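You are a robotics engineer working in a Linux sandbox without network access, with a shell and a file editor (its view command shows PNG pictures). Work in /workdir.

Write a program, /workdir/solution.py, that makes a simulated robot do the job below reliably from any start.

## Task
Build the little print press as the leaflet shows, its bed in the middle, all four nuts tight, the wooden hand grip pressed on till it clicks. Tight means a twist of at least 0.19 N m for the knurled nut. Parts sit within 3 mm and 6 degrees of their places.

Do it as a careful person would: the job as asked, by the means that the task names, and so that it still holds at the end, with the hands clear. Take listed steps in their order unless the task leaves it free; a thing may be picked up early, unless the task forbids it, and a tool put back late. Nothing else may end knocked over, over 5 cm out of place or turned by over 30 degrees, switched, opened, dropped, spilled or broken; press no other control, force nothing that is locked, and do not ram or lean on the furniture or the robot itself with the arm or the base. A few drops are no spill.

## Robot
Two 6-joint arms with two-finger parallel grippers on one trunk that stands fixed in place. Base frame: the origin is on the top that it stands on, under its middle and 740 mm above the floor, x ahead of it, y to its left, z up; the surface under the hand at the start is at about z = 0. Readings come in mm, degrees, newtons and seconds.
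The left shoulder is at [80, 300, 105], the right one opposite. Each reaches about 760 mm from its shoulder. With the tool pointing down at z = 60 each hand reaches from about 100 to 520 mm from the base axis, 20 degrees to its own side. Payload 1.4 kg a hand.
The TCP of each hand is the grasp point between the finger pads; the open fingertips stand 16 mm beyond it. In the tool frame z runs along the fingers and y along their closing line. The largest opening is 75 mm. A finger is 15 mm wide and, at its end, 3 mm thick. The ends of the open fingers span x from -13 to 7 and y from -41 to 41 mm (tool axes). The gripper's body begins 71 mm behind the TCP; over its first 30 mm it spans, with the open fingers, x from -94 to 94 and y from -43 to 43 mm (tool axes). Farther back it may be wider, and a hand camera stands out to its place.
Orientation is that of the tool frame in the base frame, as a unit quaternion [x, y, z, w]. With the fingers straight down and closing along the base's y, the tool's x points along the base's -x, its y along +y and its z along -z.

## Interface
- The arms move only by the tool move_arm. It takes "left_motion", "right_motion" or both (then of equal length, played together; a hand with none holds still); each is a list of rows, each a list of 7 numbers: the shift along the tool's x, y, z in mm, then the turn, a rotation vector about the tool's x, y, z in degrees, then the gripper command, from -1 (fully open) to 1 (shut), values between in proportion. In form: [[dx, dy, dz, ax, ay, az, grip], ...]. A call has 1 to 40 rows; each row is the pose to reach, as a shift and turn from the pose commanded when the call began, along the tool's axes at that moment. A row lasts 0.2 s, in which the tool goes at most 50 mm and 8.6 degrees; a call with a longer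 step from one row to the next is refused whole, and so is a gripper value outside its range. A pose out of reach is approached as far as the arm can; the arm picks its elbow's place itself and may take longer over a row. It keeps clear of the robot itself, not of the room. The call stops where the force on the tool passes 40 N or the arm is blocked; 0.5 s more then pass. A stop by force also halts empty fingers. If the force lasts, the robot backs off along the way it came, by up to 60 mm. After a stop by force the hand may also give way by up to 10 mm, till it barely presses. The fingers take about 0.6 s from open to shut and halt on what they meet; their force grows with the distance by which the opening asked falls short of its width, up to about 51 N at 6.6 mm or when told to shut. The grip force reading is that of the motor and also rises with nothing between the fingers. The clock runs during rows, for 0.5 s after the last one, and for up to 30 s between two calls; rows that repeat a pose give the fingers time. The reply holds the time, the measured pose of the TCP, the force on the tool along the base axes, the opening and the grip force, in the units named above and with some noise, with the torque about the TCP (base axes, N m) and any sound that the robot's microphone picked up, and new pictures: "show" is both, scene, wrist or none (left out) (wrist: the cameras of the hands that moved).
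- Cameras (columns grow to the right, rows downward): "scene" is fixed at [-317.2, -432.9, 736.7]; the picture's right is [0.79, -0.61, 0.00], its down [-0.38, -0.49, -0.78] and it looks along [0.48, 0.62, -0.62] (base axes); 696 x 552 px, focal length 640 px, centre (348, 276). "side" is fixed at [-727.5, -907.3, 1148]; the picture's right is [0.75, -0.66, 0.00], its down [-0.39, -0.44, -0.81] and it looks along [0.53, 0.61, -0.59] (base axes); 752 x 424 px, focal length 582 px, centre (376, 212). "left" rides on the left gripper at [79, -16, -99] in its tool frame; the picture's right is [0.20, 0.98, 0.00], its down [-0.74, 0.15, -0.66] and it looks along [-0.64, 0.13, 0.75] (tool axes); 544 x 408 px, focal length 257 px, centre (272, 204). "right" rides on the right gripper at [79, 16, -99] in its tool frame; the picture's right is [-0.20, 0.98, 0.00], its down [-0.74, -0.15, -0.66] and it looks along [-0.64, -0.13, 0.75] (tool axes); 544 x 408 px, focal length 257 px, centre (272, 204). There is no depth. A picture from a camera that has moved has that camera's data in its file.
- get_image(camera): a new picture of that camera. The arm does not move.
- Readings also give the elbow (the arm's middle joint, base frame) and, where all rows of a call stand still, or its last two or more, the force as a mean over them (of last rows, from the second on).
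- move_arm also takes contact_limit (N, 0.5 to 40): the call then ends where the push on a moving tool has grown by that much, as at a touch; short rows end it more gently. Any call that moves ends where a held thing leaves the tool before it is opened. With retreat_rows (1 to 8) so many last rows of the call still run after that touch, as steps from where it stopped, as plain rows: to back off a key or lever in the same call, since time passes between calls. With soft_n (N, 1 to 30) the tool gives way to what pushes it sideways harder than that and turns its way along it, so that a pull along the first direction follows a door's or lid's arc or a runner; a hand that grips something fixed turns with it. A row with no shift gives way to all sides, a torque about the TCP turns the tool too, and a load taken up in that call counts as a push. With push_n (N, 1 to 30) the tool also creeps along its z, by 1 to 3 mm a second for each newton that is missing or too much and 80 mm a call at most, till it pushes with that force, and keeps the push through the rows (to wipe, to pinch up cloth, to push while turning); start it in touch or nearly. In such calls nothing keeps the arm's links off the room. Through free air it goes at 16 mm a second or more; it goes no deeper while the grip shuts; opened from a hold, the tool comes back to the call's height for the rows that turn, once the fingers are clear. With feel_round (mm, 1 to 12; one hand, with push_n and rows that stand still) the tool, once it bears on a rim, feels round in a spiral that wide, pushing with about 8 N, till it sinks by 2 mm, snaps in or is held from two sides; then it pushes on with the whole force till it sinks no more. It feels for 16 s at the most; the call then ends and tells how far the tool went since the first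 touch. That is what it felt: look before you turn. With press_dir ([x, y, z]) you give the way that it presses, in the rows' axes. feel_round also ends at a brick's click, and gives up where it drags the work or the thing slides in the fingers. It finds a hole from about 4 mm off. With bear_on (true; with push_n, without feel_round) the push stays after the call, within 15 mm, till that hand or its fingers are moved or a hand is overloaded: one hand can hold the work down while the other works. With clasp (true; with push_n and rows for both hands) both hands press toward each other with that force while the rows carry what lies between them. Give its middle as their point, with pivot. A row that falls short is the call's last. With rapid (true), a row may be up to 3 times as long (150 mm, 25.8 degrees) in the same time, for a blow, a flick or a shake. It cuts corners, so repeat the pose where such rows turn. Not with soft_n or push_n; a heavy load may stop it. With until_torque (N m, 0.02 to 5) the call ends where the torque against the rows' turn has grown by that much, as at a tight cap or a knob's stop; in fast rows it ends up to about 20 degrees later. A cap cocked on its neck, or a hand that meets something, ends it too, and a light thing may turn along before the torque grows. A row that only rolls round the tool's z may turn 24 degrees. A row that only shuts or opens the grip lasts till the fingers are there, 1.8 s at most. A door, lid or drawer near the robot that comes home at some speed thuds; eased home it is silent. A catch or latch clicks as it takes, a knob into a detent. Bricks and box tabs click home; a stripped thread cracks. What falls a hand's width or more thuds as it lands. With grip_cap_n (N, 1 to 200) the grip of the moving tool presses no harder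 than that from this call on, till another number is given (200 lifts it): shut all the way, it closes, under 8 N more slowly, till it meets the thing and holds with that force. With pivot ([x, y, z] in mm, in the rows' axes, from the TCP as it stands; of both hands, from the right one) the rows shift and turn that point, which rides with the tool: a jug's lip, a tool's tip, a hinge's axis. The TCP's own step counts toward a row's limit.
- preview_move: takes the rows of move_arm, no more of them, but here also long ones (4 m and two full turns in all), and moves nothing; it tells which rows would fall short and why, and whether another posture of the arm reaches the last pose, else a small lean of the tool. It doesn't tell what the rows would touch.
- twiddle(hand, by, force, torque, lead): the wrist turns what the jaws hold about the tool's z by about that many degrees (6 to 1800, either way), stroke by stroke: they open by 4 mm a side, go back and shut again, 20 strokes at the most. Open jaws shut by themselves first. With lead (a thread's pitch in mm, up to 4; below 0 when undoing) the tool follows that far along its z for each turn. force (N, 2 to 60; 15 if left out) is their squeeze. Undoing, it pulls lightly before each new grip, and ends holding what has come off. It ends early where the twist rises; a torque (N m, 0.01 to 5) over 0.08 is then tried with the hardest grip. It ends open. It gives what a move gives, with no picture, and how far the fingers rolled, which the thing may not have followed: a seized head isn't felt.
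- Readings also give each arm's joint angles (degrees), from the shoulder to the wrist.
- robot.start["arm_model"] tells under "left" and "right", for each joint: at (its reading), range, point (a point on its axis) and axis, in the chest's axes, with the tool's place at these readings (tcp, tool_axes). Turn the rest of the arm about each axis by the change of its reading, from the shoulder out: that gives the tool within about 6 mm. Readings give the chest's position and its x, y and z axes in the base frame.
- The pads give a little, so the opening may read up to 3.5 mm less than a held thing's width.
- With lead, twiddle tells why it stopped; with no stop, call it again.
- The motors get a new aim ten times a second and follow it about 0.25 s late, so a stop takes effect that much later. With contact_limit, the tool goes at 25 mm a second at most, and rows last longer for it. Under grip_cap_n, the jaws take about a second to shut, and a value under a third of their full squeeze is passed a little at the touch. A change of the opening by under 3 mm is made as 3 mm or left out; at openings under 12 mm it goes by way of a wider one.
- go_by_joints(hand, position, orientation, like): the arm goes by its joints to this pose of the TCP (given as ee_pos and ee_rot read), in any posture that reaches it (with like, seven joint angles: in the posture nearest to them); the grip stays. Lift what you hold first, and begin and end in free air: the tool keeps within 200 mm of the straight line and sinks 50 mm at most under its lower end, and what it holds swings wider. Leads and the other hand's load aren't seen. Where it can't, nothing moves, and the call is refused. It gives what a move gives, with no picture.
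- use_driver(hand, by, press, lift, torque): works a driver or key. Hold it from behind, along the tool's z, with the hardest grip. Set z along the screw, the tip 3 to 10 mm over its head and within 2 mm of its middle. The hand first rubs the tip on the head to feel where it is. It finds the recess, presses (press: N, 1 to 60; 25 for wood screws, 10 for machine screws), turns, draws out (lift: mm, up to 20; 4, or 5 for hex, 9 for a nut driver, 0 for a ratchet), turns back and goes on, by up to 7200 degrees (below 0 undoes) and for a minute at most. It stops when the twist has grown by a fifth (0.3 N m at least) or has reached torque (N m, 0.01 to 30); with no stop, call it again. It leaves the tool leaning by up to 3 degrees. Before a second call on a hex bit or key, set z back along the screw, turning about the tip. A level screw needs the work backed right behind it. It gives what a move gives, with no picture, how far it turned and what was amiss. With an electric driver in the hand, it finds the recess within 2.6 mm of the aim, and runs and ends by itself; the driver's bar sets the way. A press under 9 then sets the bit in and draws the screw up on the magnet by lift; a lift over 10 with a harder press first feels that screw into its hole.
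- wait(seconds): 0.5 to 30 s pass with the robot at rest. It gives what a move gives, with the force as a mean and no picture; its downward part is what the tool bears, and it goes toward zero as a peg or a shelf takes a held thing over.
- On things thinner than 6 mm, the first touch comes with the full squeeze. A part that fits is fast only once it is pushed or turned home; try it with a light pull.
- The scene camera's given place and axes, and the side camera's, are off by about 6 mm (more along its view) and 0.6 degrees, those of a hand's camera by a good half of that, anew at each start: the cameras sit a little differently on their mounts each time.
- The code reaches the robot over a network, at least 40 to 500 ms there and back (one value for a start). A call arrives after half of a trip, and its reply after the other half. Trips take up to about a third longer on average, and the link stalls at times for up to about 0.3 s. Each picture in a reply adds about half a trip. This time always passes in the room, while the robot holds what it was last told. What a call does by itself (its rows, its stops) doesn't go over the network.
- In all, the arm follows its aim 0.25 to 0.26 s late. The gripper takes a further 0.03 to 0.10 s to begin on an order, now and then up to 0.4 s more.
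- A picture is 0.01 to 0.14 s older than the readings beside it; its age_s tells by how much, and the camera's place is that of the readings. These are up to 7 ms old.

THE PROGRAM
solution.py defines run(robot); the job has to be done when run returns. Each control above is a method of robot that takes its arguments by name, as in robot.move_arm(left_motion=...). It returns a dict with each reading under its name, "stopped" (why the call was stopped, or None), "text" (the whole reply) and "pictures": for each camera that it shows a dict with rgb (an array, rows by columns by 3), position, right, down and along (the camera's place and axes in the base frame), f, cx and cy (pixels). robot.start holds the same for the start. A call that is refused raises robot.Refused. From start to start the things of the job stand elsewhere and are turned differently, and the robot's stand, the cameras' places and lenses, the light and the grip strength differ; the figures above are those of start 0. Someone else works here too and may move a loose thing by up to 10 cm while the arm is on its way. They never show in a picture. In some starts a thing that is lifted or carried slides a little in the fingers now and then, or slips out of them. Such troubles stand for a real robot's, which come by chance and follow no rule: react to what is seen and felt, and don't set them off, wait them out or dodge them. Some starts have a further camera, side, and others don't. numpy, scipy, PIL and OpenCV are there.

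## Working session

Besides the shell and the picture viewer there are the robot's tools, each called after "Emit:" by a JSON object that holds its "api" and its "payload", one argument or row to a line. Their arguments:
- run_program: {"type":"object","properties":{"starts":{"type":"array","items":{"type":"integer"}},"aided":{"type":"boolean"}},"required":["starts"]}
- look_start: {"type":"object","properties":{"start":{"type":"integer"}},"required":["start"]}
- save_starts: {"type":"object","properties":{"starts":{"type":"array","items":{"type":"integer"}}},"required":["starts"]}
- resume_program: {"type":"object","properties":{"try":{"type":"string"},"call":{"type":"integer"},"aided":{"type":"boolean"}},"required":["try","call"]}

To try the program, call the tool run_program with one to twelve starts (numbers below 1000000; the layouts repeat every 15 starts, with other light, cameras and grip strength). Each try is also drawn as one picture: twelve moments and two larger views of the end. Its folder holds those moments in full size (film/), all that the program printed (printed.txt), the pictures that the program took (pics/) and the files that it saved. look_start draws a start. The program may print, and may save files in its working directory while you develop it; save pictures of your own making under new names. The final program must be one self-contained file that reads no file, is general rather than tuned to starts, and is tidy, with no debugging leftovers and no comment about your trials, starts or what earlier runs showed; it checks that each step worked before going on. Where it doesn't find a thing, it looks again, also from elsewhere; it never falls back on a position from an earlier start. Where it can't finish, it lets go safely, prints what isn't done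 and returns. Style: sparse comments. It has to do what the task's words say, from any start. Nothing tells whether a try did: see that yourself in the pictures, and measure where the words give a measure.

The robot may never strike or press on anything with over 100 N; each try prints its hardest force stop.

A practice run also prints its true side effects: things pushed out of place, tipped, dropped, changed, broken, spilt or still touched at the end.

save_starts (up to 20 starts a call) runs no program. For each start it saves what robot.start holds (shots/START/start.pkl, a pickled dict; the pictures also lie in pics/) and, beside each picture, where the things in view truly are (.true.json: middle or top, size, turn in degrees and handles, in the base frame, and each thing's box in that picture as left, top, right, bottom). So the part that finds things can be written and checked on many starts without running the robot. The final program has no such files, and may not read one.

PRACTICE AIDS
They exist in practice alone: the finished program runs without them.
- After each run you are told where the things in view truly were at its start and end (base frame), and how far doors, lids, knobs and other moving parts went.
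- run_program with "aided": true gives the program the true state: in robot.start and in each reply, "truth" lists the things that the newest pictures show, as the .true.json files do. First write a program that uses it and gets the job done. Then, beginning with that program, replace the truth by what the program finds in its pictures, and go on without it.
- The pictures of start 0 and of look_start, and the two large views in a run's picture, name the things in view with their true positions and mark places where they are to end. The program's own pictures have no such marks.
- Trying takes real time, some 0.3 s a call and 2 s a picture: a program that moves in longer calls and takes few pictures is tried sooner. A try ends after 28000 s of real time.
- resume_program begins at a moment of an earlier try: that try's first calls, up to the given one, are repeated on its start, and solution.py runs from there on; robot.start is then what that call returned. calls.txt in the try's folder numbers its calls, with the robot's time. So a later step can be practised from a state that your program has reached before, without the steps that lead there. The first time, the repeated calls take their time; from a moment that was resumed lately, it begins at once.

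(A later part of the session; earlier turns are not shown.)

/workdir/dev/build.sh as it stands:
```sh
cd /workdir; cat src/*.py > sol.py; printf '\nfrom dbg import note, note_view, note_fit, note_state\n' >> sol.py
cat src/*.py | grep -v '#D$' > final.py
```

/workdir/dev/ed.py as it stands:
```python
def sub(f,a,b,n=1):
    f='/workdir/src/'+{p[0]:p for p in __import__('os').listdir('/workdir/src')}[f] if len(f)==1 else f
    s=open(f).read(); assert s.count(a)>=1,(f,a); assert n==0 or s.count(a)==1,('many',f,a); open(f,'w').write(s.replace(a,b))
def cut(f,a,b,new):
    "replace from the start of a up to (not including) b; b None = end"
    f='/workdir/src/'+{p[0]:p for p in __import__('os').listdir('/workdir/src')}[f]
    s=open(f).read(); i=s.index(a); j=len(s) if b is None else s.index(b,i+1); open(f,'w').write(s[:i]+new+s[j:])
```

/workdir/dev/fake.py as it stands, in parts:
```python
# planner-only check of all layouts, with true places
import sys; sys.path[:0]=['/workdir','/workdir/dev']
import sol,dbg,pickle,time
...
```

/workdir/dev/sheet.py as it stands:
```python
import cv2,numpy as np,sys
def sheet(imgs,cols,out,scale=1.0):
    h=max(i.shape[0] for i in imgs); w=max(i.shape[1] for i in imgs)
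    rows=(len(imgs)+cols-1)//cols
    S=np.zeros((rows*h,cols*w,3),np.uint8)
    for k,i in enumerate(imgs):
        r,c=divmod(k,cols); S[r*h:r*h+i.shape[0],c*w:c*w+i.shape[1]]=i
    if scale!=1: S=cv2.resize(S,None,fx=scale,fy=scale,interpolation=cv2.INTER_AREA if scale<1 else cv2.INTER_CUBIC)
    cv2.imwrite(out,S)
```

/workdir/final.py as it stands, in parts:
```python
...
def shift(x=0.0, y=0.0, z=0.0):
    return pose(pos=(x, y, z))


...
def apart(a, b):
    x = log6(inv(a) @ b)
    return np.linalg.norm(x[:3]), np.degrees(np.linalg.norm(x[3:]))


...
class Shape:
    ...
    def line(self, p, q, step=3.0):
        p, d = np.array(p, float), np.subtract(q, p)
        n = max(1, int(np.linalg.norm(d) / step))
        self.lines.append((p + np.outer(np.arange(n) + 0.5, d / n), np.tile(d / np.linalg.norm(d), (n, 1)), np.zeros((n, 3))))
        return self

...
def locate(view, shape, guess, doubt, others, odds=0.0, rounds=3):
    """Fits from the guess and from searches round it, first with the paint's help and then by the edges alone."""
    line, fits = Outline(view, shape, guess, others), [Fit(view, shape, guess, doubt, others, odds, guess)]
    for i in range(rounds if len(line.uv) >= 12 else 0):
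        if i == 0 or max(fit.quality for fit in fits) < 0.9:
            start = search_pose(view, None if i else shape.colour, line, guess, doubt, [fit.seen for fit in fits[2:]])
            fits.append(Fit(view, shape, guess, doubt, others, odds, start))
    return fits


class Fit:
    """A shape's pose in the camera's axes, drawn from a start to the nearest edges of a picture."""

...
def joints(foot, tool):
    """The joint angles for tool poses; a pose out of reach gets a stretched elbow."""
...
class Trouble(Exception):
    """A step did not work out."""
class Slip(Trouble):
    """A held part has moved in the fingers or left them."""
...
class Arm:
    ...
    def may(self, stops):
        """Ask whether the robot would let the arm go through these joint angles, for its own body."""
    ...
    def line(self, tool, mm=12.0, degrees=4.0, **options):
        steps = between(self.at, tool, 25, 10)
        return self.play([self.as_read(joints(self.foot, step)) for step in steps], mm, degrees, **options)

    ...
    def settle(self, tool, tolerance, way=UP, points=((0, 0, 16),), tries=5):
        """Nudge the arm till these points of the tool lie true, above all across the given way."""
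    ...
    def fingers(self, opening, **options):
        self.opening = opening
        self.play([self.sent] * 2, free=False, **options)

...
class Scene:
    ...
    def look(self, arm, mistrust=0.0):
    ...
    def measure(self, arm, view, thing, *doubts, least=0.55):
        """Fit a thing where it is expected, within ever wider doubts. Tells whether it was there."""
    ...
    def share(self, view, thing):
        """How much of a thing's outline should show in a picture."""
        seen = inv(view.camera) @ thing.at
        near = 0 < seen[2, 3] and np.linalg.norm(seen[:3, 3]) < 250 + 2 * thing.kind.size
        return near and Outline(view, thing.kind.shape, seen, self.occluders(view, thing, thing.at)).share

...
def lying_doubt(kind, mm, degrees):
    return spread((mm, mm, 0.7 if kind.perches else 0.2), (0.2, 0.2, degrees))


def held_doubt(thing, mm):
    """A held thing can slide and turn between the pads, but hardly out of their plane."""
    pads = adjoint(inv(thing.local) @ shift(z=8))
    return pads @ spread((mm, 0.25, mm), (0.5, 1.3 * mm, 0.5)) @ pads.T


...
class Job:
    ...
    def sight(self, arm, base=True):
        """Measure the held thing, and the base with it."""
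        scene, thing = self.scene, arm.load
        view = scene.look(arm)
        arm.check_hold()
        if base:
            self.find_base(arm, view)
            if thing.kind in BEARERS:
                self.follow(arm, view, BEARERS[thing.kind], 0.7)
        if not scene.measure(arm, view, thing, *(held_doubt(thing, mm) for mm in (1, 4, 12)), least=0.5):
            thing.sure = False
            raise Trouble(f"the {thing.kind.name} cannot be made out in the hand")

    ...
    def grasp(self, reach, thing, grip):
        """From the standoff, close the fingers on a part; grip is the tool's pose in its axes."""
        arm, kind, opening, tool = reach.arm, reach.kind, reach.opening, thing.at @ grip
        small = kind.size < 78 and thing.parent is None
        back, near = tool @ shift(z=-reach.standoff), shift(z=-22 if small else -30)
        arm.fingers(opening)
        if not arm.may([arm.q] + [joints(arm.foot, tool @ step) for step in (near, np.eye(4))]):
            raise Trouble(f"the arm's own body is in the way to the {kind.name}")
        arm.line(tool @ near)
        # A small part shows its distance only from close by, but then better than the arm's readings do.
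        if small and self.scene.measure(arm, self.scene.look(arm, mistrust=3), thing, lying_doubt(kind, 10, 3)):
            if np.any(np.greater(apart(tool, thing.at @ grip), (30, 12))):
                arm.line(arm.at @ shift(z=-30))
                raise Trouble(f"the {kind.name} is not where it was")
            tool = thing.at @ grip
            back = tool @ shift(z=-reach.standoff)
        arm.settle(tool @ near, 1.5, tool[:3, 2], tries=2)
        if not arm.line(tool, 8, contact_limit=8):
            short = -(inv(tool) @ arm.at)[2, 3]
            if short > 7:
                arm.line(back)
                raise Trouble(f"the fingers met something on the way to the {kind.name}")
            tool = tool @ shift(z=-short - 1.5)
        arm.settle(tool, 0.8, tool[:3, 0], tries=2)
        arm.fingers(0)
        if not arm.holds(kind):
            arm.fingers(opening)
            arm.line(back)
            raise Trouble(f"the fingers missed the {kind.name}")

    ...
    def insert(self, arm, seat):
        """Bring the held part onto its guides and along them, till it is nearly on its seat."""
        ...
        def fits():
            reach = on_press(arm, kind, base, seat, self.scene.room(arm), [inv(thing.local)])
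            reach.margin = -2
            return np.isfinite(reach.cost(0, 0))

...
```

View /workdir/v/a.png

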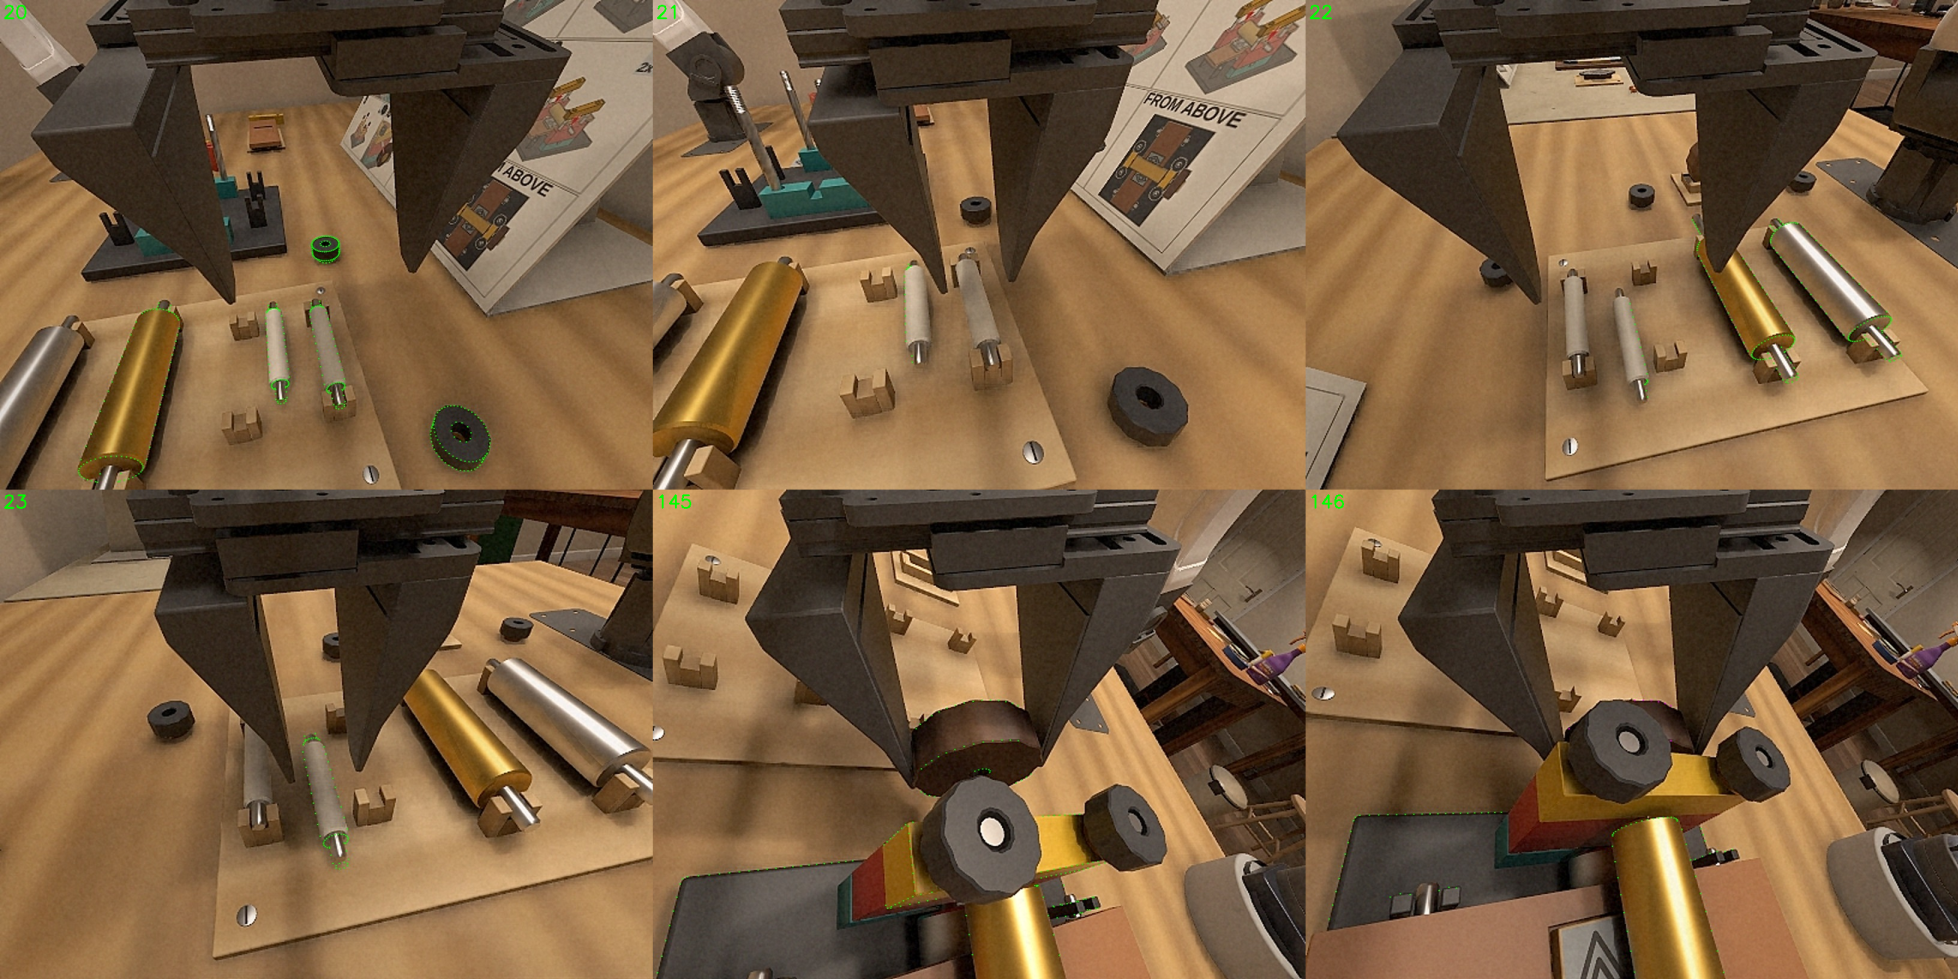

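```bash
cd /workdir; python - <<'E'
import sys; sys.path.insert(0,'/workdir/dev')
from ed import *
sub('c','''            fits.append(Fit(view, shape, guess, doubt, others, odds, start))
    return fits
''','''            fits.append(Fit(view, shape, guess, doubt, others, odds, start))
    for fit in fits:
        # One that has strayed onto a neighbour is mostly hidden by it.
        fit.odds += max(0, line.share - fit.share - 0.3)
    return fits
''')
cut('h','        small = kind.size < 78','        if not arm.line(tool, 8, contact_limit=8):','''        small = kind.size < 70
        back, near = tool @ shift(z=-reach.standoff), shift(z=-22 if small else -30)
        arm.fingers(opening)
        if not arm.may([arm.q] + [joints(arm.foot, tool @ step) for step in (near, np.eye(4))]):
            raise Trouble(f"the arm's own body is in the way to the {kind.name}")
        arm.line(tool @ near)
        if thing.parent is None:
            # A small part shows its distance only from close by, but then better than the arm's readings do.
            view = self.scene.look(arm, mistrust=3 * small)
            seen = self.scene.measure(arm, view, thing, lying_doubt(kind, 10 if small else 2.5, 3), least=0.45)
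            if np.any(np.greater(apart(tool, thing.at @ grip), (30, 12))) or not seen and self.scene.share(view, thing) > 0.5:
                arm.line(back)
                raise Slip(f"the {kind.name} is not where it was")
            tool = thing.at @ grip
            back = tool @ shift(z=-reach.standoff)
        arm.settle(tool @ near, 1.5, tool[:3, 2], tries=2)
''')
sub('h','raise Slip(f"the {kind.name} is not where it was")','raise Trouble(f"the {kind.name} is not where it was")')
sub('h','''        if not scene.measure(arm, view, thing, *(held_doubt(thing, mm) for mm in (1, 4, 12)), least=0.5):
''','''        doubts = [held_doubt(thing, mm) for mm in (1, 4, 12)]
        if scene.share(view, thing) > 0.1 and not scene.measure(arm, view, thing, *doubts, least=0.5):
''')
E
sh dev/build.sh; python dev/lint.py final.py | grep undef
```

```text
(no output)
```

Emit:
{"api": "run_program", "payload": {
  "starts": [86,88,79,80,89,75]
}}

```text
start 86: the program ran to its end; ended at 1686 s after 990 calls; force stops 0; side effects: none; picture: runs/034_start86/film.png
truly, at the start (base frame, mm): press base middle [287.0, 86.0, 55.0], turned 93.0 degrees; short bearing block middle [81.0, 112.0, 11.0], turned 121.0 degrees; short bearing block middle [154.0, 248.0, 11.0], turned 0.0 degrees; tall bearing block middle [292.0, 581.0, 19.0], turned -21.0 degrees; tall bearing block middle [205.0, 448.0, 19.0], turned 26.0 degrees; yoke middle [208.0, 218.0, 10.0], turned -34.0 degrees; yoke middle [119.0, 453.0, 10.0], turned -130.0 degrees; plain steel roller middle [175.0, -115.0, 22.0], turned 90.0 degrees; brass drive roller middle [235.0, -125.0, 22.0], turned 90.0 degrees; white guide roller middle [272.0, -124.0, 11.0], turned -5.0 degrees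; white guide roller middle [308.0, -136.0, 11.0], turned 141.0 degrees; press bed middle [320.0, 410.0, 17.0], turned 0.0 degrees; lino block middle [313.0, 237.0, 4.0], turned -17.0 degrees; knurled nut middle [93.0, -134.0, 8.0], turned -50.0 degrees; knurled nut middle [433.0, -242.0, 8.0], turned -113.0 degrees; knurled nut middle [405.0, -155.0, 8.0], turned -163.0 degrees
truly, at the end (base frame, mm): press base middle [287.0, 86.0, 55.0], turned 92.0 degrees; short bearing block middle [285.0, 138.0, 25.0], turned -88.0 degrees; short bearing block middle [289.0, 34.0, 25.0], turned -87.0 degrees; tall bearing block middle [290.0, 34.0, 55.0], turned -87.0 degrees; tall bearing block middle [285.0, 138.0, 55.0], turned -88.0 degrees; yoke middle [289.0, 34.0, 85.0], turned -88.0 degrees; yoke middle [285.0, 138.0, 85.0], turned 92.0 degrees; plain steel roller middle [287.0, 85.0, 31.0], turned -102.0 degrees; brass drive roller middle [288.0, 78.0, 70.0], turned -178.0 degrees; white guide roller middle [222.0, 83.0, 38.0], turned 2.0 degrees; press bed middle [287.0, 86.0, 48.0], turned -88.0 degrees; lino block middle [286.0, 86.0, 53.0], turned 92.0 degrees; knurled nut middle [257.0, 137.0, 102.0], turned 31.0 degrees; knurled nut middle [313.0, 140.0, 102.0], turned -91.0 degrees; knurled nut middle [261.0, 33.0, 102.0], turned -120.0 degrees; knurled nut middle [317.0, 36.0, 102.0], turned 123.0 degrees
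The press is built.

start 88: the program ran to its end; ended at 1832 s after 1169 calls; force stops 0; side effects: none; picture: runs/034_start88/film.png
truly, at the start (base frame, mm): press base middle [339.0, 238.0, 55.0], turned -178.0 degrees; short bearing block middle [191.0, 533.0, 11.0], turned -95.0 degrees; short bearing block middle [170.0, 465.0, 11.0], turned -129.0 degrees; tall bearing block middle [288.0, 667.0, 19.0], turned 152.0 degrees; tall bearing block middle [251.0, 433.0, 19.0], turned 145.0 degrees; yoke middle [536.0, 490.0, 10.0], turned -136.0 degrees; yoke middle [291.0, 526.0, 10.0], turned 151.0 degrees; plain steel roller middle [225.0, -15.0, 22.0], turned 90.0 degrees; brass drive roller middle [285.0, -25.0, 22.0], turned 90.0 degrees; white guide roller middle [340.0, -15.0, 21.0], turned 90.0 degrees; white guide roller middle [404.0, 5.0, 11.0], turned -100.0 degrees; press bed middle [370.0, 516.0, 17.0], turned -3.0 degrees; lino block middle [155.0, 245.0, 4.0], turned -3.0 degrees; knurled nut middle [522.0, -204.0, 8.0], turned -59.0 degrees; knurled nut middle [315.0, -155.0, 8.0], turned 3.0 degrees; knurled nut middle [385.0, -134.0, 8.0], turned -58.0 degrees
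truly, at the end (base frame, mm): press base middle [339.0, 238.0, 55.0], turned -178.0 degrees; short bearing block middle [286.0, 237.0, 25.0], turned -178.0 degrees; short bearing block middle [391.0, 240.0, 25.0], turned 2.0 degrees; tall bearing block middle [390.0, 239.0, 55.0], turned 2.0 degrees; tall bearing block middle [286.0, 236.0, 55.0], turned 2.0 degrees; yoke middle [390.0, 239.0, 85.0], turned -179.0 degrees; yoke middle [286.0, 237.0, 85.0], turned 2.0 degrees; plain steel roller middle [339.0, 238.0, 31.0], turned 121.0 degrees; brass drive roller middle [329.0, 238.0, 70.0], turned 83.0 degrees; white guide roller middle [337.0, 303.0, 38.0], turned 92.0 degrees; white guide roller middle [340.0, 173.0, 38.0], turned -88.0 degrees; press bed middle [339.0, 238.0, 48.0], turned -178.0 degrees; lino block middle [339.0, 238.0, 53.0], turned -178.0 degrees; knurled nut middle [287.0, 208.0, 102.0], turned -31.0 degrees; knurled nut middle [391.0, 212.0, 102.0], turned 31.0 degrees; knurled nut middle [286.0, 264.0, 102.0], turned -26.0 degrees
The press is built.

start 79: the program ran to its end; ended at 1645 s after 1153 calls; force stops 0; side effects: none; picture: runs/034_start79/film.png
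truly, at the start (base frame, mm): press base middle [300.0, 113.0, 55.0], turned -89.0 degrees; short bearing block middle [166.0, 216.0, 11.0], turned 22.0 degrees; short bearing block middle [406.0, 293.0, 11.0], turned 176.0 degrees; tall bearing block middle [82.0, 515.0, 19.0], turned 112.0 degrees; tall bearing block middle [205.0, 463.0, 19.0], turned 173.0 degrees; yoke middle [186.0, 361.0, 10.0], turned 66.0 degrees; yoke middle [445.0, 436.0, 10.0], turned -173.0 degrees; plain steel roller middle [225.0, -65.0, 22.0], turned 90.0 degrees; brass drive roller middle [285.0, -75.0, 22.0], turned 90.0 degrees; white guide roller middle [326.0, -79.0, 11.0], turned -50.0 degrees; white guide roller middle [366.0, -59.0, 11.0], turned 4.0 degrees; press bed middle [376.0, 458.0, 17.0], turned 1.0 degrees; lino block middle [243.0, 261.0, 4.0], turned 99.0 degrees; knurled nut middle [157.0, 81.0, 8.0], turned -75.0 degrees; knurled nut middle [500.0, -274.0, 8.0], turned -81.0 degrees; knurled nut middle [72.0, -50.0, 8.0], turned 65.0 degrees
truly, at the end (base frame, mm): press base middle [300.0, 113.0, 55.0], turned -89.0 degrees; short bearing block middle [299.0, 165.0, 25.0], turned 91.0 degrees; short bearing block middle [300.0, 61.0, 25.0], turned 91.0 degrees; tall bearing block middle [301.0, 60.0, 55.0], turned 91.0 degrees; tall bearing block middle [299.0, 165.0, 55.0], turned 91.0 degrees; yoke middle [299.0, 165.0, 85.0], turned 90.0 degrees; yoke middle [301.0, 60.0, 85.0], turned 91.0 degrees; plain steel roller middle [300.0, 112.0, 31.0], turned -90.0 degrees; brass drive roller middle [300.0, 104.0, 70.0], turned -142.0 degrees; white guide roller middle [366.0, 114.0, 38.0], turned 20.0 degrees; white guide roller middle [236.0, 112.0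, 38.0], turned 33.0 degrees; press bed middle [300.0, 113.0, 48.0], turned -89.0 degrees; lino block middle [300.0, 112.0, 53.0], turned 91.0 degrees; knurled nut middle [272.0, 164.0, 102.0], turned -134.0 degrees; knurled nut middle [273.0, 60.0, 103.0], turned -117.0 degrees; knurled nut middle [328.0, 165.0, 102.0], turned 104.0 degrees
Trouble: the nut is not where it was.
The press is built.

start 80: the program ran to its end; ended at 1827 s after 1068 calls; force stops 0; side effects: none; picture: runs/034_start80/film.png
truly, at the start (base frame, mm): press base middle [295.0, 100.0, 55.0], turned -90.0 degrees; short bearing block middle [385.0, -18.0, 11.0], turned 68.0 degrees; short bearing block middle [95.0, 426.0, 11.0], turned -103.0 degrees; tall bearing block middle [228.0, 282.0, 19.0], turned -84.0 degrees; tall bearing block middle [239.0, 397.0, 19.0], turned 98.0 degrees; yoke middle [275.0, 235.0, 10.0], turned -96.0 degrees; yoke middle [166.0, 526.0, 10.0], turned 59.0 degrees; plain steel roller middle [225.0, -115.0, 22.0], turned 90.0 degrees; brass drive roller middle [285.0, -125.0, 22.0], turned 90.0 degrees; white guide roller middle [323.0, -110.0, 11.0], turned 96.0 degrees; white guide roller middle [363.0, -112.0, 11.0], turned -175.0 degrees; press bed middle [370.0, 410.0, 17.0], turned 0.0 degrees; lino block middle [359.0, 262.0, 4.0], turned 176.0 degrees; knurled nut middle [321.0, -261.0, 8.0], turned 162.0 degrees; knurled nut middle [474.0, -99.0, 8.0], turned -21.0 degrees; knurled nut middle [179.0, -348.0, 8.0], turned -96.0 degrees
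truly, at the end (base frame, mm): press base middle [295.0, 100.0, 55.0], turned -90.0 degrees; short bearing block middle [295.0, 153.0, 25.0], turned 90.0 degrees; short bearing block middle [295.0, 48.0, 25.0], turned -90.0 degrees; tall bearing block middle [295.0, 47.0, 55.0], turned -90.0 degrees; tall bearing block middle [295.0, 153.0, 55.0], turned 90.0 degrees; yoke middle [295.0, 47.0, 85.0], turned -90.0 degrees; yoke middle [295.0, 153.0, 85.0], turned -90.0 degrees; plain steel roller middle [295.0, 100.0, 31.0], turned -173.0 degrees; brass drive roller middle [295.0, 92.0, 70.0], turned 1.0 degrees; white guide roller middle [231.0, 100.0, 38.0], turned -75.0 degrees; white guide roller middle [361.0, 99.0, 38.0], turned 71.0 degrees; press bed middle [295.0, 100.0, 48.0], turned -90.0 degrees; lino block middle [295.0, 101.0, 53.0], turned -90.0 degrees; knurled nut middle [267.0, 152.0, 102.0], turned -156.0 degrees; knurled nut middle [323.0, 48.0, 102.0], turned 33.0 degrees; knurled nut middle [323.0, 152.0, 102.0], turned -57.0 degrees
Trouble: the nut has slipped.
The press is built.

start 89: the program ran to its end; ended at 1568 s after 1135 calls; force stops 0; side effects: none; picture: runs/034_start89/film.png
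truly, at the start (base frame, mm): press base middle [358.0, -203.0, 55.0], turned 171.0 degrees; short bearing block middle [180.0, -258.0, 11.0], turned 77.0 degrees; short bearing block middle [133.0, 3.0, 11.0], turned -4.0 degrees; tall bearing block middle [263.0, 78.0, 19.0], turned 36.0 degrees; tall bearing block middle [66.0, 94.0, 19.0], turned -50.0 degrees; yoke middle [420.0, -47.0, 10.0], turned 0.0 degrees; yoke middle [204.0, 11.0, 10.0], turned -173.0 degrees; plain steel roller middle [225.0, -415.0, 22.0], turned 90.0 degrees; brass drive roller middle [285.0, -425.0, 22.0], turned 90.0 degrees; white guide roller middle [323.0, -400.0, 11.0], turned -69.0 degrees; white guide roller middle [366.0, -435.0, 11.0], turned -25.0 degrees; press bed middle [371.0, 116.0, 17.0], turned 6.0 degrees; lino block middle [111.0, -178.0, 4.0], turned 48.0 degrees; knurled nut middle [369.0, -550.0, 8.0], turned 107.0 degrees; knurled nut middle [81.0, -599.0, 8.0], turned 105.0 degrees; knurled nut middle [313.0, -665.0, 8.0], turned -143.0 degrees
truly, at the end (base frame, mm): press base middle [358.0, -203.0, 55.0], turned 171.0 degrees; short bearing block middle [409.0, -212.0, 25.0], turned 171.0 degrees; short bearing block middle [306.0, -195.0, 25.0], turned -9.0 degrees; tall bearing block middle [307.0, -194.0, 55.0], turned -9.0 degrees; tall bearing block middle [409.0, -211.0, 55.0], turned -10.0 degrees; yoke middle [409.0, -211.0, 85.0], turned -9.0 degrees; yoke middle [305.0, -195.0, 85.0], turned 171.0 degrees; plain steel roller middle [358.0, -203.0, 31.0], turned -121.0 degrees; brass drive roller middle [349.0, -201.0, 70.0], turned 72.0 degrees; white guide roller middle [348.0, -268.0, 38.0], turned 81.0 degrees; white guide roller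 middle [368.0, -140.0, 38.0], turned -100.0 degrees; press bed middle [358.0, -203.0, 48.0], turned -10.0 degrees; lino block middle [358.0, -203.0, 53.0], turned -10.0 degrees; knurled nut middle [302.0, -223.0, 102.0], turned 107.0 degrees; knurled nut middle [413.0, -184.0, 102.0], turned 55.0 degrees; knurled nut middle [404.0, -239.0, 102.0], turned -142.0 degrees
The press is built.

start 75: the program ran to its end; ended at 1620 s after 1101 calls; force stops 0; side effects: none; picture: runs/034_start75/film.png
truly, at the start (base frame, mm): press base middle [228.0, 177.0, 55.0], turned -38.0 degrees; short bearing block middle [472.0, 516.0, 11.0], turned -27.0 degrees; short bearing block middle [438.0, 357.0, 11.0], turned 109.0 degrees; tall bearing block middle [223.0, 540.0, 19.0], turned 27.0 degrees; tall bearing block middle [268.0, 354.0, 19.0], turned 97.0 degrees; yoke middle [313.0, 669.0, 10.0], turned -159.0 degrees; yoke middle [255.0, 443.0, 10.0], turned -19.0 degrees; plain steel roller middle [225.0, -15.0, 22.0], turned 90.0 degrees; brass drive roller middle [285.0, -25.0, 22.0], turned 90.0 degrees; white guide roller middle [358.0, 1.0, 11.0], turned 54.0 degrees; white guide roller middle [390.0, -15.0, 21.0], turned 90.0 degrees; press bed middle [370.0, 510.0, 17.0], turned 0.0 degrees; lino block middle [106.0, 473.0, 4.0], turned -6.0 degrees; knurled nut middle [600.0, -161.0, 8.0], turned -23.0 degrees; knurled nut middle [143.0, -82.0, 8.0], turned 162.0 degrees; knurled nut middle [461.0, -111.0, 8.0], turned -164.0 degrees
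truly, at the end (base frame, mm): press base middle [228.0, 177.0, 55.0], turned -38.0 degrees; short bearing block middle [187.0, 209.0, 25.0], turned 143.0 degrees; short bearing block middle [270.0, 146.0, 25.0], turned -37.0 degrees; tall bearing block middle [187.0, 209.0, 55.0], turned 142.0 degrees; tall bearing block middle [270.0, 145.0, 55.0], turned -38.0 degrees; yoke middle [187.0, 208.0, 85.0], turned -38.0 degrees; yoke middle [269.0, 144.0, 85.0], turned 142.0 degrees; plain steel roller middle [229.0, 176.0, 31.0], turned 52.0 degrees; brass drive roller middle [235.0, 171.0, 70.0], turned 53.0 degrees; white guide roller middle [268.0, 229.0, 38.0], turned 167.0 degrees; white guide roller middle [189.0, 125.0, 38.0], turned 173.0 degrees; press bed middle [229.0, 177.0, 48.0], turned 142.0 degrees; lino block middle [229.0, 178.0, 53.0], turned 143.0 degrees; knurled nut middle [204.0, 231.0, 102.0], turned 32.0 degrees; knurled nut middle [286.0, 168.0, 102.0], turned 32.0 degrees; knurled nut middle [170.0, 187.0, 102.0], turned -108.0 degrees
The press is built.
```

```bash
cd /workdir; for s in 86 88 79 80 89 75; do echo == $s; grep -E "\] T |SOUND|wheel|BED|TROUBLE|stop .*blocked|no way" runs/034_start$s/out.txt | cut -c1-170; done
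```

```text
== 86
[553 927] T 0.00 170.67 [ 0.   -0.02  0.05  0.06  0.06  0.07  0.05  0.06  0.02  0.04  0.07  0.02  0.05  0.03  0.02  0.  ]
[575 958] T 0.00 117.33 [0.   0.05 0.07 0.05 0.04 0.03 0.02 0.06 0.08 0.21 0.21 0.37 0.39 0.35 0.37 0.43]
[662 1125] T 0.00 18.67 [0.   0.33 0.4  0.31 0.46 0.39]
[746 1282] T 0.00 18.83 [0.   0.27 0.29 0.48 0.5 ]
[838 1454] T 0.00 17.83 [0.   0.38 0.32 0.39 0.4  0.44]
[857 1478] T 0.00 17.00 [0.   0.27 0.4  0.4  0.49]
[875 1499] T 0.01 20.83 [0.   0.29 0.21 0.44 0.47]
[892 1519] T 0.00 9.50 [0.   0.46 0.49]
[909 1539] T 0.03 9.50 [0.   0.42 0.54]
[979 1658] SOUND ['heard: snap']
[984 1664] wheel True 0.35
[988 1676] BED -0.87 [-0.3 -0.8  1.1]
== 88
[600 972] T 0.00 166.00 [0.   0.03 0.03 0.01 0.03 0.02 0.04 0.06 0.02 0.05 0.04 0.07 0.06 0.09 0.08 0.05]
[627 1007] T 0.03 140.00 [ 0.    0.02  0.01  0.02  0.02  0.03 -0.01  0.04  0.04  0.13  0.22  0.25  0.37  0.34  0.35  0.36  0.29  0.25  0.38  0.47]
[736 1180] T 0.03 165.33 [ 0.   -0.01 -0.01 -0.02  0.03 -0.02  0.    0.03  0.03  0.    0.02  0.01  0.   -0.01  0.01]
[759 1211] T 0.02 141.00 [ 0.   -0.02  0.05  0.03  0.02 -0.03  0.01  0.01  0.01  0.09  0.14  0.29  0.2   0.31  0.33  0.36  0.39  0.46]
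[856 1372] T 0.02 165.00 [ 0.    0.03 -0.03  0.   -0.02  0.03  0.06  0.01  0.02  0.    0.05 -0.01  0.02 -0.03  0.02]
[880 1404] T 0.00 139.00 [0.   0.01 0.02 0.02 0.05 0.04 0.04 0.04 0.05 0.1  0.16 0.27 0.33 0.35 0.29 0.28 0.36 0.33 0.41]
[1011 1617] T 0.02 17.50 [0.   0.33 0.36 0.38 0.44 0.49]
[1030 1638] T 0.04 24.33 [0.   0.35 0.27 0.2  0.47 0.5 ]
[1048 1659] T 0.03 26.50 [0.   0.23 0.25 0.27 0.47 0.49]
[1067 1681] T 0.00 19.83 [0.   0.25 0.28 0.43 0.55]
[1089 1705] T 0.00 27.50 [0.   0.38 0.35 0.29 0.16 0.49 0.58]
[1139 1794] SOUND ['heard: snap']
[1144 1799] wheel True 1.23
[1148 1805] BED -4.53 [-0.7  0.3  0. ]
[1158 1816] BED -1.30 [ 0.  -0.6 -0.1]
[1161 1819] BED 0.06 [1.4 0.6 0.7]
[1167 1826] BED 0.01 [-1.3  1.  -0.5]
== 79
[644 900] T 0.00 168.33 [ 0.   -0.02  0.06  0.06  0.07  0.03  0.04  0.06  0.02  0.11  0.06  0.03  0.03  0.04  0.05  0.02]
[666 926] T 0.00 119.00 [0.   0.02 0.04 0.01 0.05 0.06 0.03 0.07 0.06 0.16 0.28 0.35 0.31 0.32 0.38 0.41]
[683 946] TROUBLE the nut is not where it was
[767 1091] T 0.00 19.17 [0.   0.28 0.43 0.39 0.42 0.49]
[876 1269] T 0.00 26.50 [0.   0.19 0.33 0.33 0.32 0.35 0.5 ]
[995 1447] T 0.00 34.33 [0.   0.26 0.31 0.22 0.22 0.36 0.44 0.43]
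[1016 1467] T 0.00 24.33 [0.   0.2  0.36 0.4  0.38 0.43 0.54]
[1034 1486] T 0.02 20.83 [0.   0.24 0.26 0.4  0.48]
[1051 1504] T 0.02 9.50 [0.   0.52 0.5 ]
[1068 1521] T 0.02 9.50 [0.   0.44 0.49]
[1141 1619] SOUND ['heard: snap']
[1146 1624] wheel True 0.13
[1150 1634] BED -1.44 [-0.6 -1.1  1.1]
== 80
[553 938] T 0.00 9.50 [0.   0.46 0.41]
[657 1131] T 0.01 19.67 [0.   0.34 0.44 0.36 0.44 0.37 0.47]
[753 1306] T 0.00 172.67 [0.   0.03 0.05 0.03 0.03 0.07 0.06 0.06 0.03 0.06 0.02 0.04 0.   0.   0.03 0.04]
[774 1338] T 0.00 113.50 [0.   0.   0.   0.02 0.03 0.06 0.06 0.06 0.08 0.12 0.29 0.29 0.38 0.47]
[797 1374] no way right False [51.25  7.49 16.53 57.31  0.78 -4.27] [ 67.32  15.31  11.19  55.7    1.75 -12.56]
[797 1374] TROUBLE the nut has slipped
[898 1560] T 0.00 167.00 [ 0.   -0.02  0.    0.03  0.02  0.07  0.04  0.06  0.05  0.08  0.07  0.05  0.04  0.02  0.06  0.05]
[919 1592] T 0.01 121.17 [ 0.   -0.02  0.01  0.02  0.05  0.06  0.04  0.02  0.05  0.11  0.17  0.28  0.47  0.38]
[936 1619] T 0.00 9.50 [0.   0.47 0.46]
[953 1641] T 0.02 9.50 [0.   0.62 0.52]
[968 1661] T 0.00 9.50 [0.   0.41 0.44]
[986 1682] T 0.00 9.50 [0.   0.42 0.49]
[1056 1798] SOUND ['heard: snap']
[1061 1804] wheel True 0.27
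[1065 1815] BED -0.99 [ 0.1 -0.9 -0.8]
== 89
[636 868] T 0.00 166.00 [0.   0.02 0.04 0.04 0.04 0.06 0.05 0.06 0.06 0.03 0.02 0.08 0.09 0.04 0.08 0.09]
[657 894] T 0.00 123.17 [0.   0.03 0.01 0.04 0.02 0.04 0.02 0.04 0.1  0.14 0.22 0.31 0.32 0.29 0.45 0.53]
[749 1030] T 0.01 171.33 [ 0.    0.06  0.    0.02  0.04  0.04  0.03  0.05  0.03  0.05  0.08 -0.03  0.05  0.06  0.03  0.03]
[771 1056] T 0.00 120.50 [ 0.    0.04  0.02  0.06  0.03 -0.01  0.    0.04  0.07  0.16  0.23  0.31  0.4   0.39  0.39  0.51]
[858 1190] T 0.00 164.00 [0.   0.05 0.   0.04 0.01 0.1  0.03 0.04 0.08 0.03 0.1  0.04 0.04 0.09 0.08 0.07]
[880 1216] T 0.00 125.50 [0.   0.03 0.06 0.04 0.06 0.03 0.06 0.07 0.11 0.15 0.16 0.27 0.35 0.29 0.43 0.39 0.4 ]
[964 1357] T 0.03 26.67 [0.   0.24 0.3  0.28 0.37 0.37 0.55]
[982 1373] T 0.00 9.50 [0.   0.5  0.51]
[997 1388] T 0.00 9.50 [0.   0.52 0.53]
[1014 1404] T 0.00 9.50 [0.   0.41 0.46]
[1030 1419] T 0.00 9.50 [0.   0.6  0.58]
[1104 1534] SOUND ['heard: snap']
[1109 1539] wheel True 0.61
[1113 1543] BED -4.65 [-0.4  0.3  0.3]
[1124 1554] BED -1.61 [1.3 0.9 2.3]
[1127 1556] BED -0.01 [1.4 1.4 0.9]
[1133 1563] BED -0.03 [-0.4 -0.3 -0.1]
== 75
[619 925] T 0.00 172.33 [ 0.   -0.02  0.03  0.04  0.07  0.06  0.05  0.05  0.03  0.04  0.03  0.04  0.02  0.05  0.01  0.06]
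[640 950] T 0.00 123.50 [0.   0.   0.03 0.02 0.04 0.01 0.02 0.03 0.09 0.16 0.18 0.26 0.39 0.43 0.35 0.45]
[729 1092] T 0.00 160.67 [0.   0.03 0.02 0.04 0.05 0.   0.05 0.07 0.01 0.02 0.02 0.03 0.04 0.01 0.  ]
[756 1122] T 0.02 152.67 [0.   0.01 0.02 0.04 0.03 0.01 0.03 0.04 0.04 0.07 0.1  0.26 0.25 0.28 0.14 0.36 0.36 0.38 0.37 0.42]
[848 1270] T 0.02 164.00 [ 0.    0.    0.02 -0.04  0.02  0.    0.01  0.03  0.    0.05  0.01  0.06  0.   -0.03  0.04]
[870 1296] T 0.00 127.67 [0.   0.02 0.06 0.06 0.04 0.02 0.03 0.07 0.05 0.11 0.25 0.19 0.35 0.35 0.36 0.46 0.44]
[966 1457] T 0.00 15.00 [0.   0.41 0.33 0.46 0.45]
[982 1474] T 0.00 9.50 [0.   0.41 0.5 ]
[997 1489] T 0.01 9.50 [0.   0.55 0.53]
[1013 1505] T 0.00 9.50 [0.   0.41 0.48]
[1029 1522] T 0.02 12.00 [0.   0.39 0.43 0.46]
[1091 1602] SOUND ['heard: snap']
[1095 1606] wheel True 0.74
[1099 1616] BED -0.92 [ 0.  -0.4  0.2]
```

```bash
cd /workdir; cat > dev/ends.py <<'E'
import sys,cv2,glob; sys.path.insert(0,'/workdir/dev')
from sheet import sheet
ims=[]
for run in sorted(glob.glob(f'/workdir/runs/{sys.argv[1]}*')):
    fs=sorted(glob.glob(run+'/film/*.png')); a,b=cv2.imread(fs[0]),cv2.imread(fs[-1])
    cols=(a.max((0,2))>0).nonzero()[0]
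    im=cv2.hconcat([a[:,cols[0]:cols[-1]],b[:,cols[0]:cols[-1]]]); cv2.putText(im,run.split('start')[-1],(5,30),0,1,(0,255,0),2); ims.append(cv2.resize(im,(1008,400)))
sheet(ims,2,'/workdir/v/a.png',float(sys.argv[2]) if len(sys.argv)>2 else .8)
E
python dev/ends.py 034; awk -F'[][ ]' '$2>=790 && $2<=815' runs/034_start80/out.txt | grep -v learn | cut -c1-250 | head -40
```

```text
[790 1360] view 126 right tcp [ 171.92 -345.51   45.34] gap 39.10 q [-25. -30.  54.  61.  -6.  30.]
[790 1360]    measure nut q 0.96 c 0.65 s 1.00 [ 174.8 -346.8    0.6] yaw 0.0 far 169
[794 1366] GRIP nut gap 24.50 off [-0.13  1.17 -0.  ]
[797 1374]   stop right stopped in row 24 (right hand): the held thing left the tool; the commanded pose is now the measured one [ 0.3  0.5 -0.5] []
[797 1374] no way right False [51.25  7.49 16.53 57.31  0.78 -4.27] [ 67.32  15.31  11.19  55.7    1.75 -12.56]
[797 1374] TROUBLE the nut has slipped
[804 1384] view 127 right tcp [ 170.5  -107.33  169.21] gap 74.80 q [ 82. -13.  19.  74. -19. -38.]
[804 1384]    anew nut q 0.98 c 0.99 s 1.00 [ 277.  -101.     9.6] yaw 0.0 far 297
[804 1384]    anew nut q 0.79 c 1.00 s 1.00 [278.2 -99.9  13.5] yaw 0.0 far 294
[804 1384]    anew nut q 0.54 c 1.00 s 1.00 [279.3 -98.7   6.8] yaw -136.4 far 301
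[804 1384]    anew nut q 0.64 c 1.00 s 1.00 [ 275.1 -102.7    7.9] yaw 44.6 far 297
[804 1384]    anew nut q 0.56 c 0.99 s 1.00 [278.8 -97.8   6.8] yaw -116.7 far 301
[804 1384] found nut [278.95 -98.87   5.01] 0.04 
[804 1384] PLAN nut left cost 0.11 from [278.95 -98.87   5.01] to [328.86 148.86  93.84] grip [-2.59  0.   24.4 ] 15.00 True 0 0
[810 1397] view 128 left tcp [266.08 -79.27  96.57] gap 74.80 q [-62.  32. -21.  65.   1.   0.]
[810 1397]    anew nut q 0.95 c 0.64 s 1.00 [ 273.9 -101.9    7.2] yaw 0.0 far 206
[810 1397]    anew nut q 0.75 c 0.64 s 1.00 [ 275.1 -103.3    5.1] yaw 125.7 far 209
[810 1397]    anew nut q 0.71 c 0.68 s 1.00 [ 275.  -103.4   11.2] yaw -0.0 far 204
[810 1397]    anew nut q 0.61 c 0.67 s 1.00 [ 272.8 -100.4    4.3] yaw -50.8 far 207
[810 1397]    anew nut q 0.67 c 0.69 s 1.00 [ 276.6 -104.8    3.7] yaw 133.3 far 211
[810 1397] found nut [ 274.66 -102.73    5.01] 0.00 
[810 1397] PLAN nut left cost 0.11 from [ 274.66 -102.73    5.01] to [328.88 148.86  93.81] grip [-2.59  0.   24.4 ] 15.00 True 0 0
[814 1401] view 129 left tcp [266.08 -87.38  97.75] gap 74.80 q [-62.  33. -23.  66.   1.  -0.]
[814 1401]    measure nut q 0.92 c 0.64 s 1.00 [ 273.8 -101.4    6.4] yaw 0.0 far 203
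```

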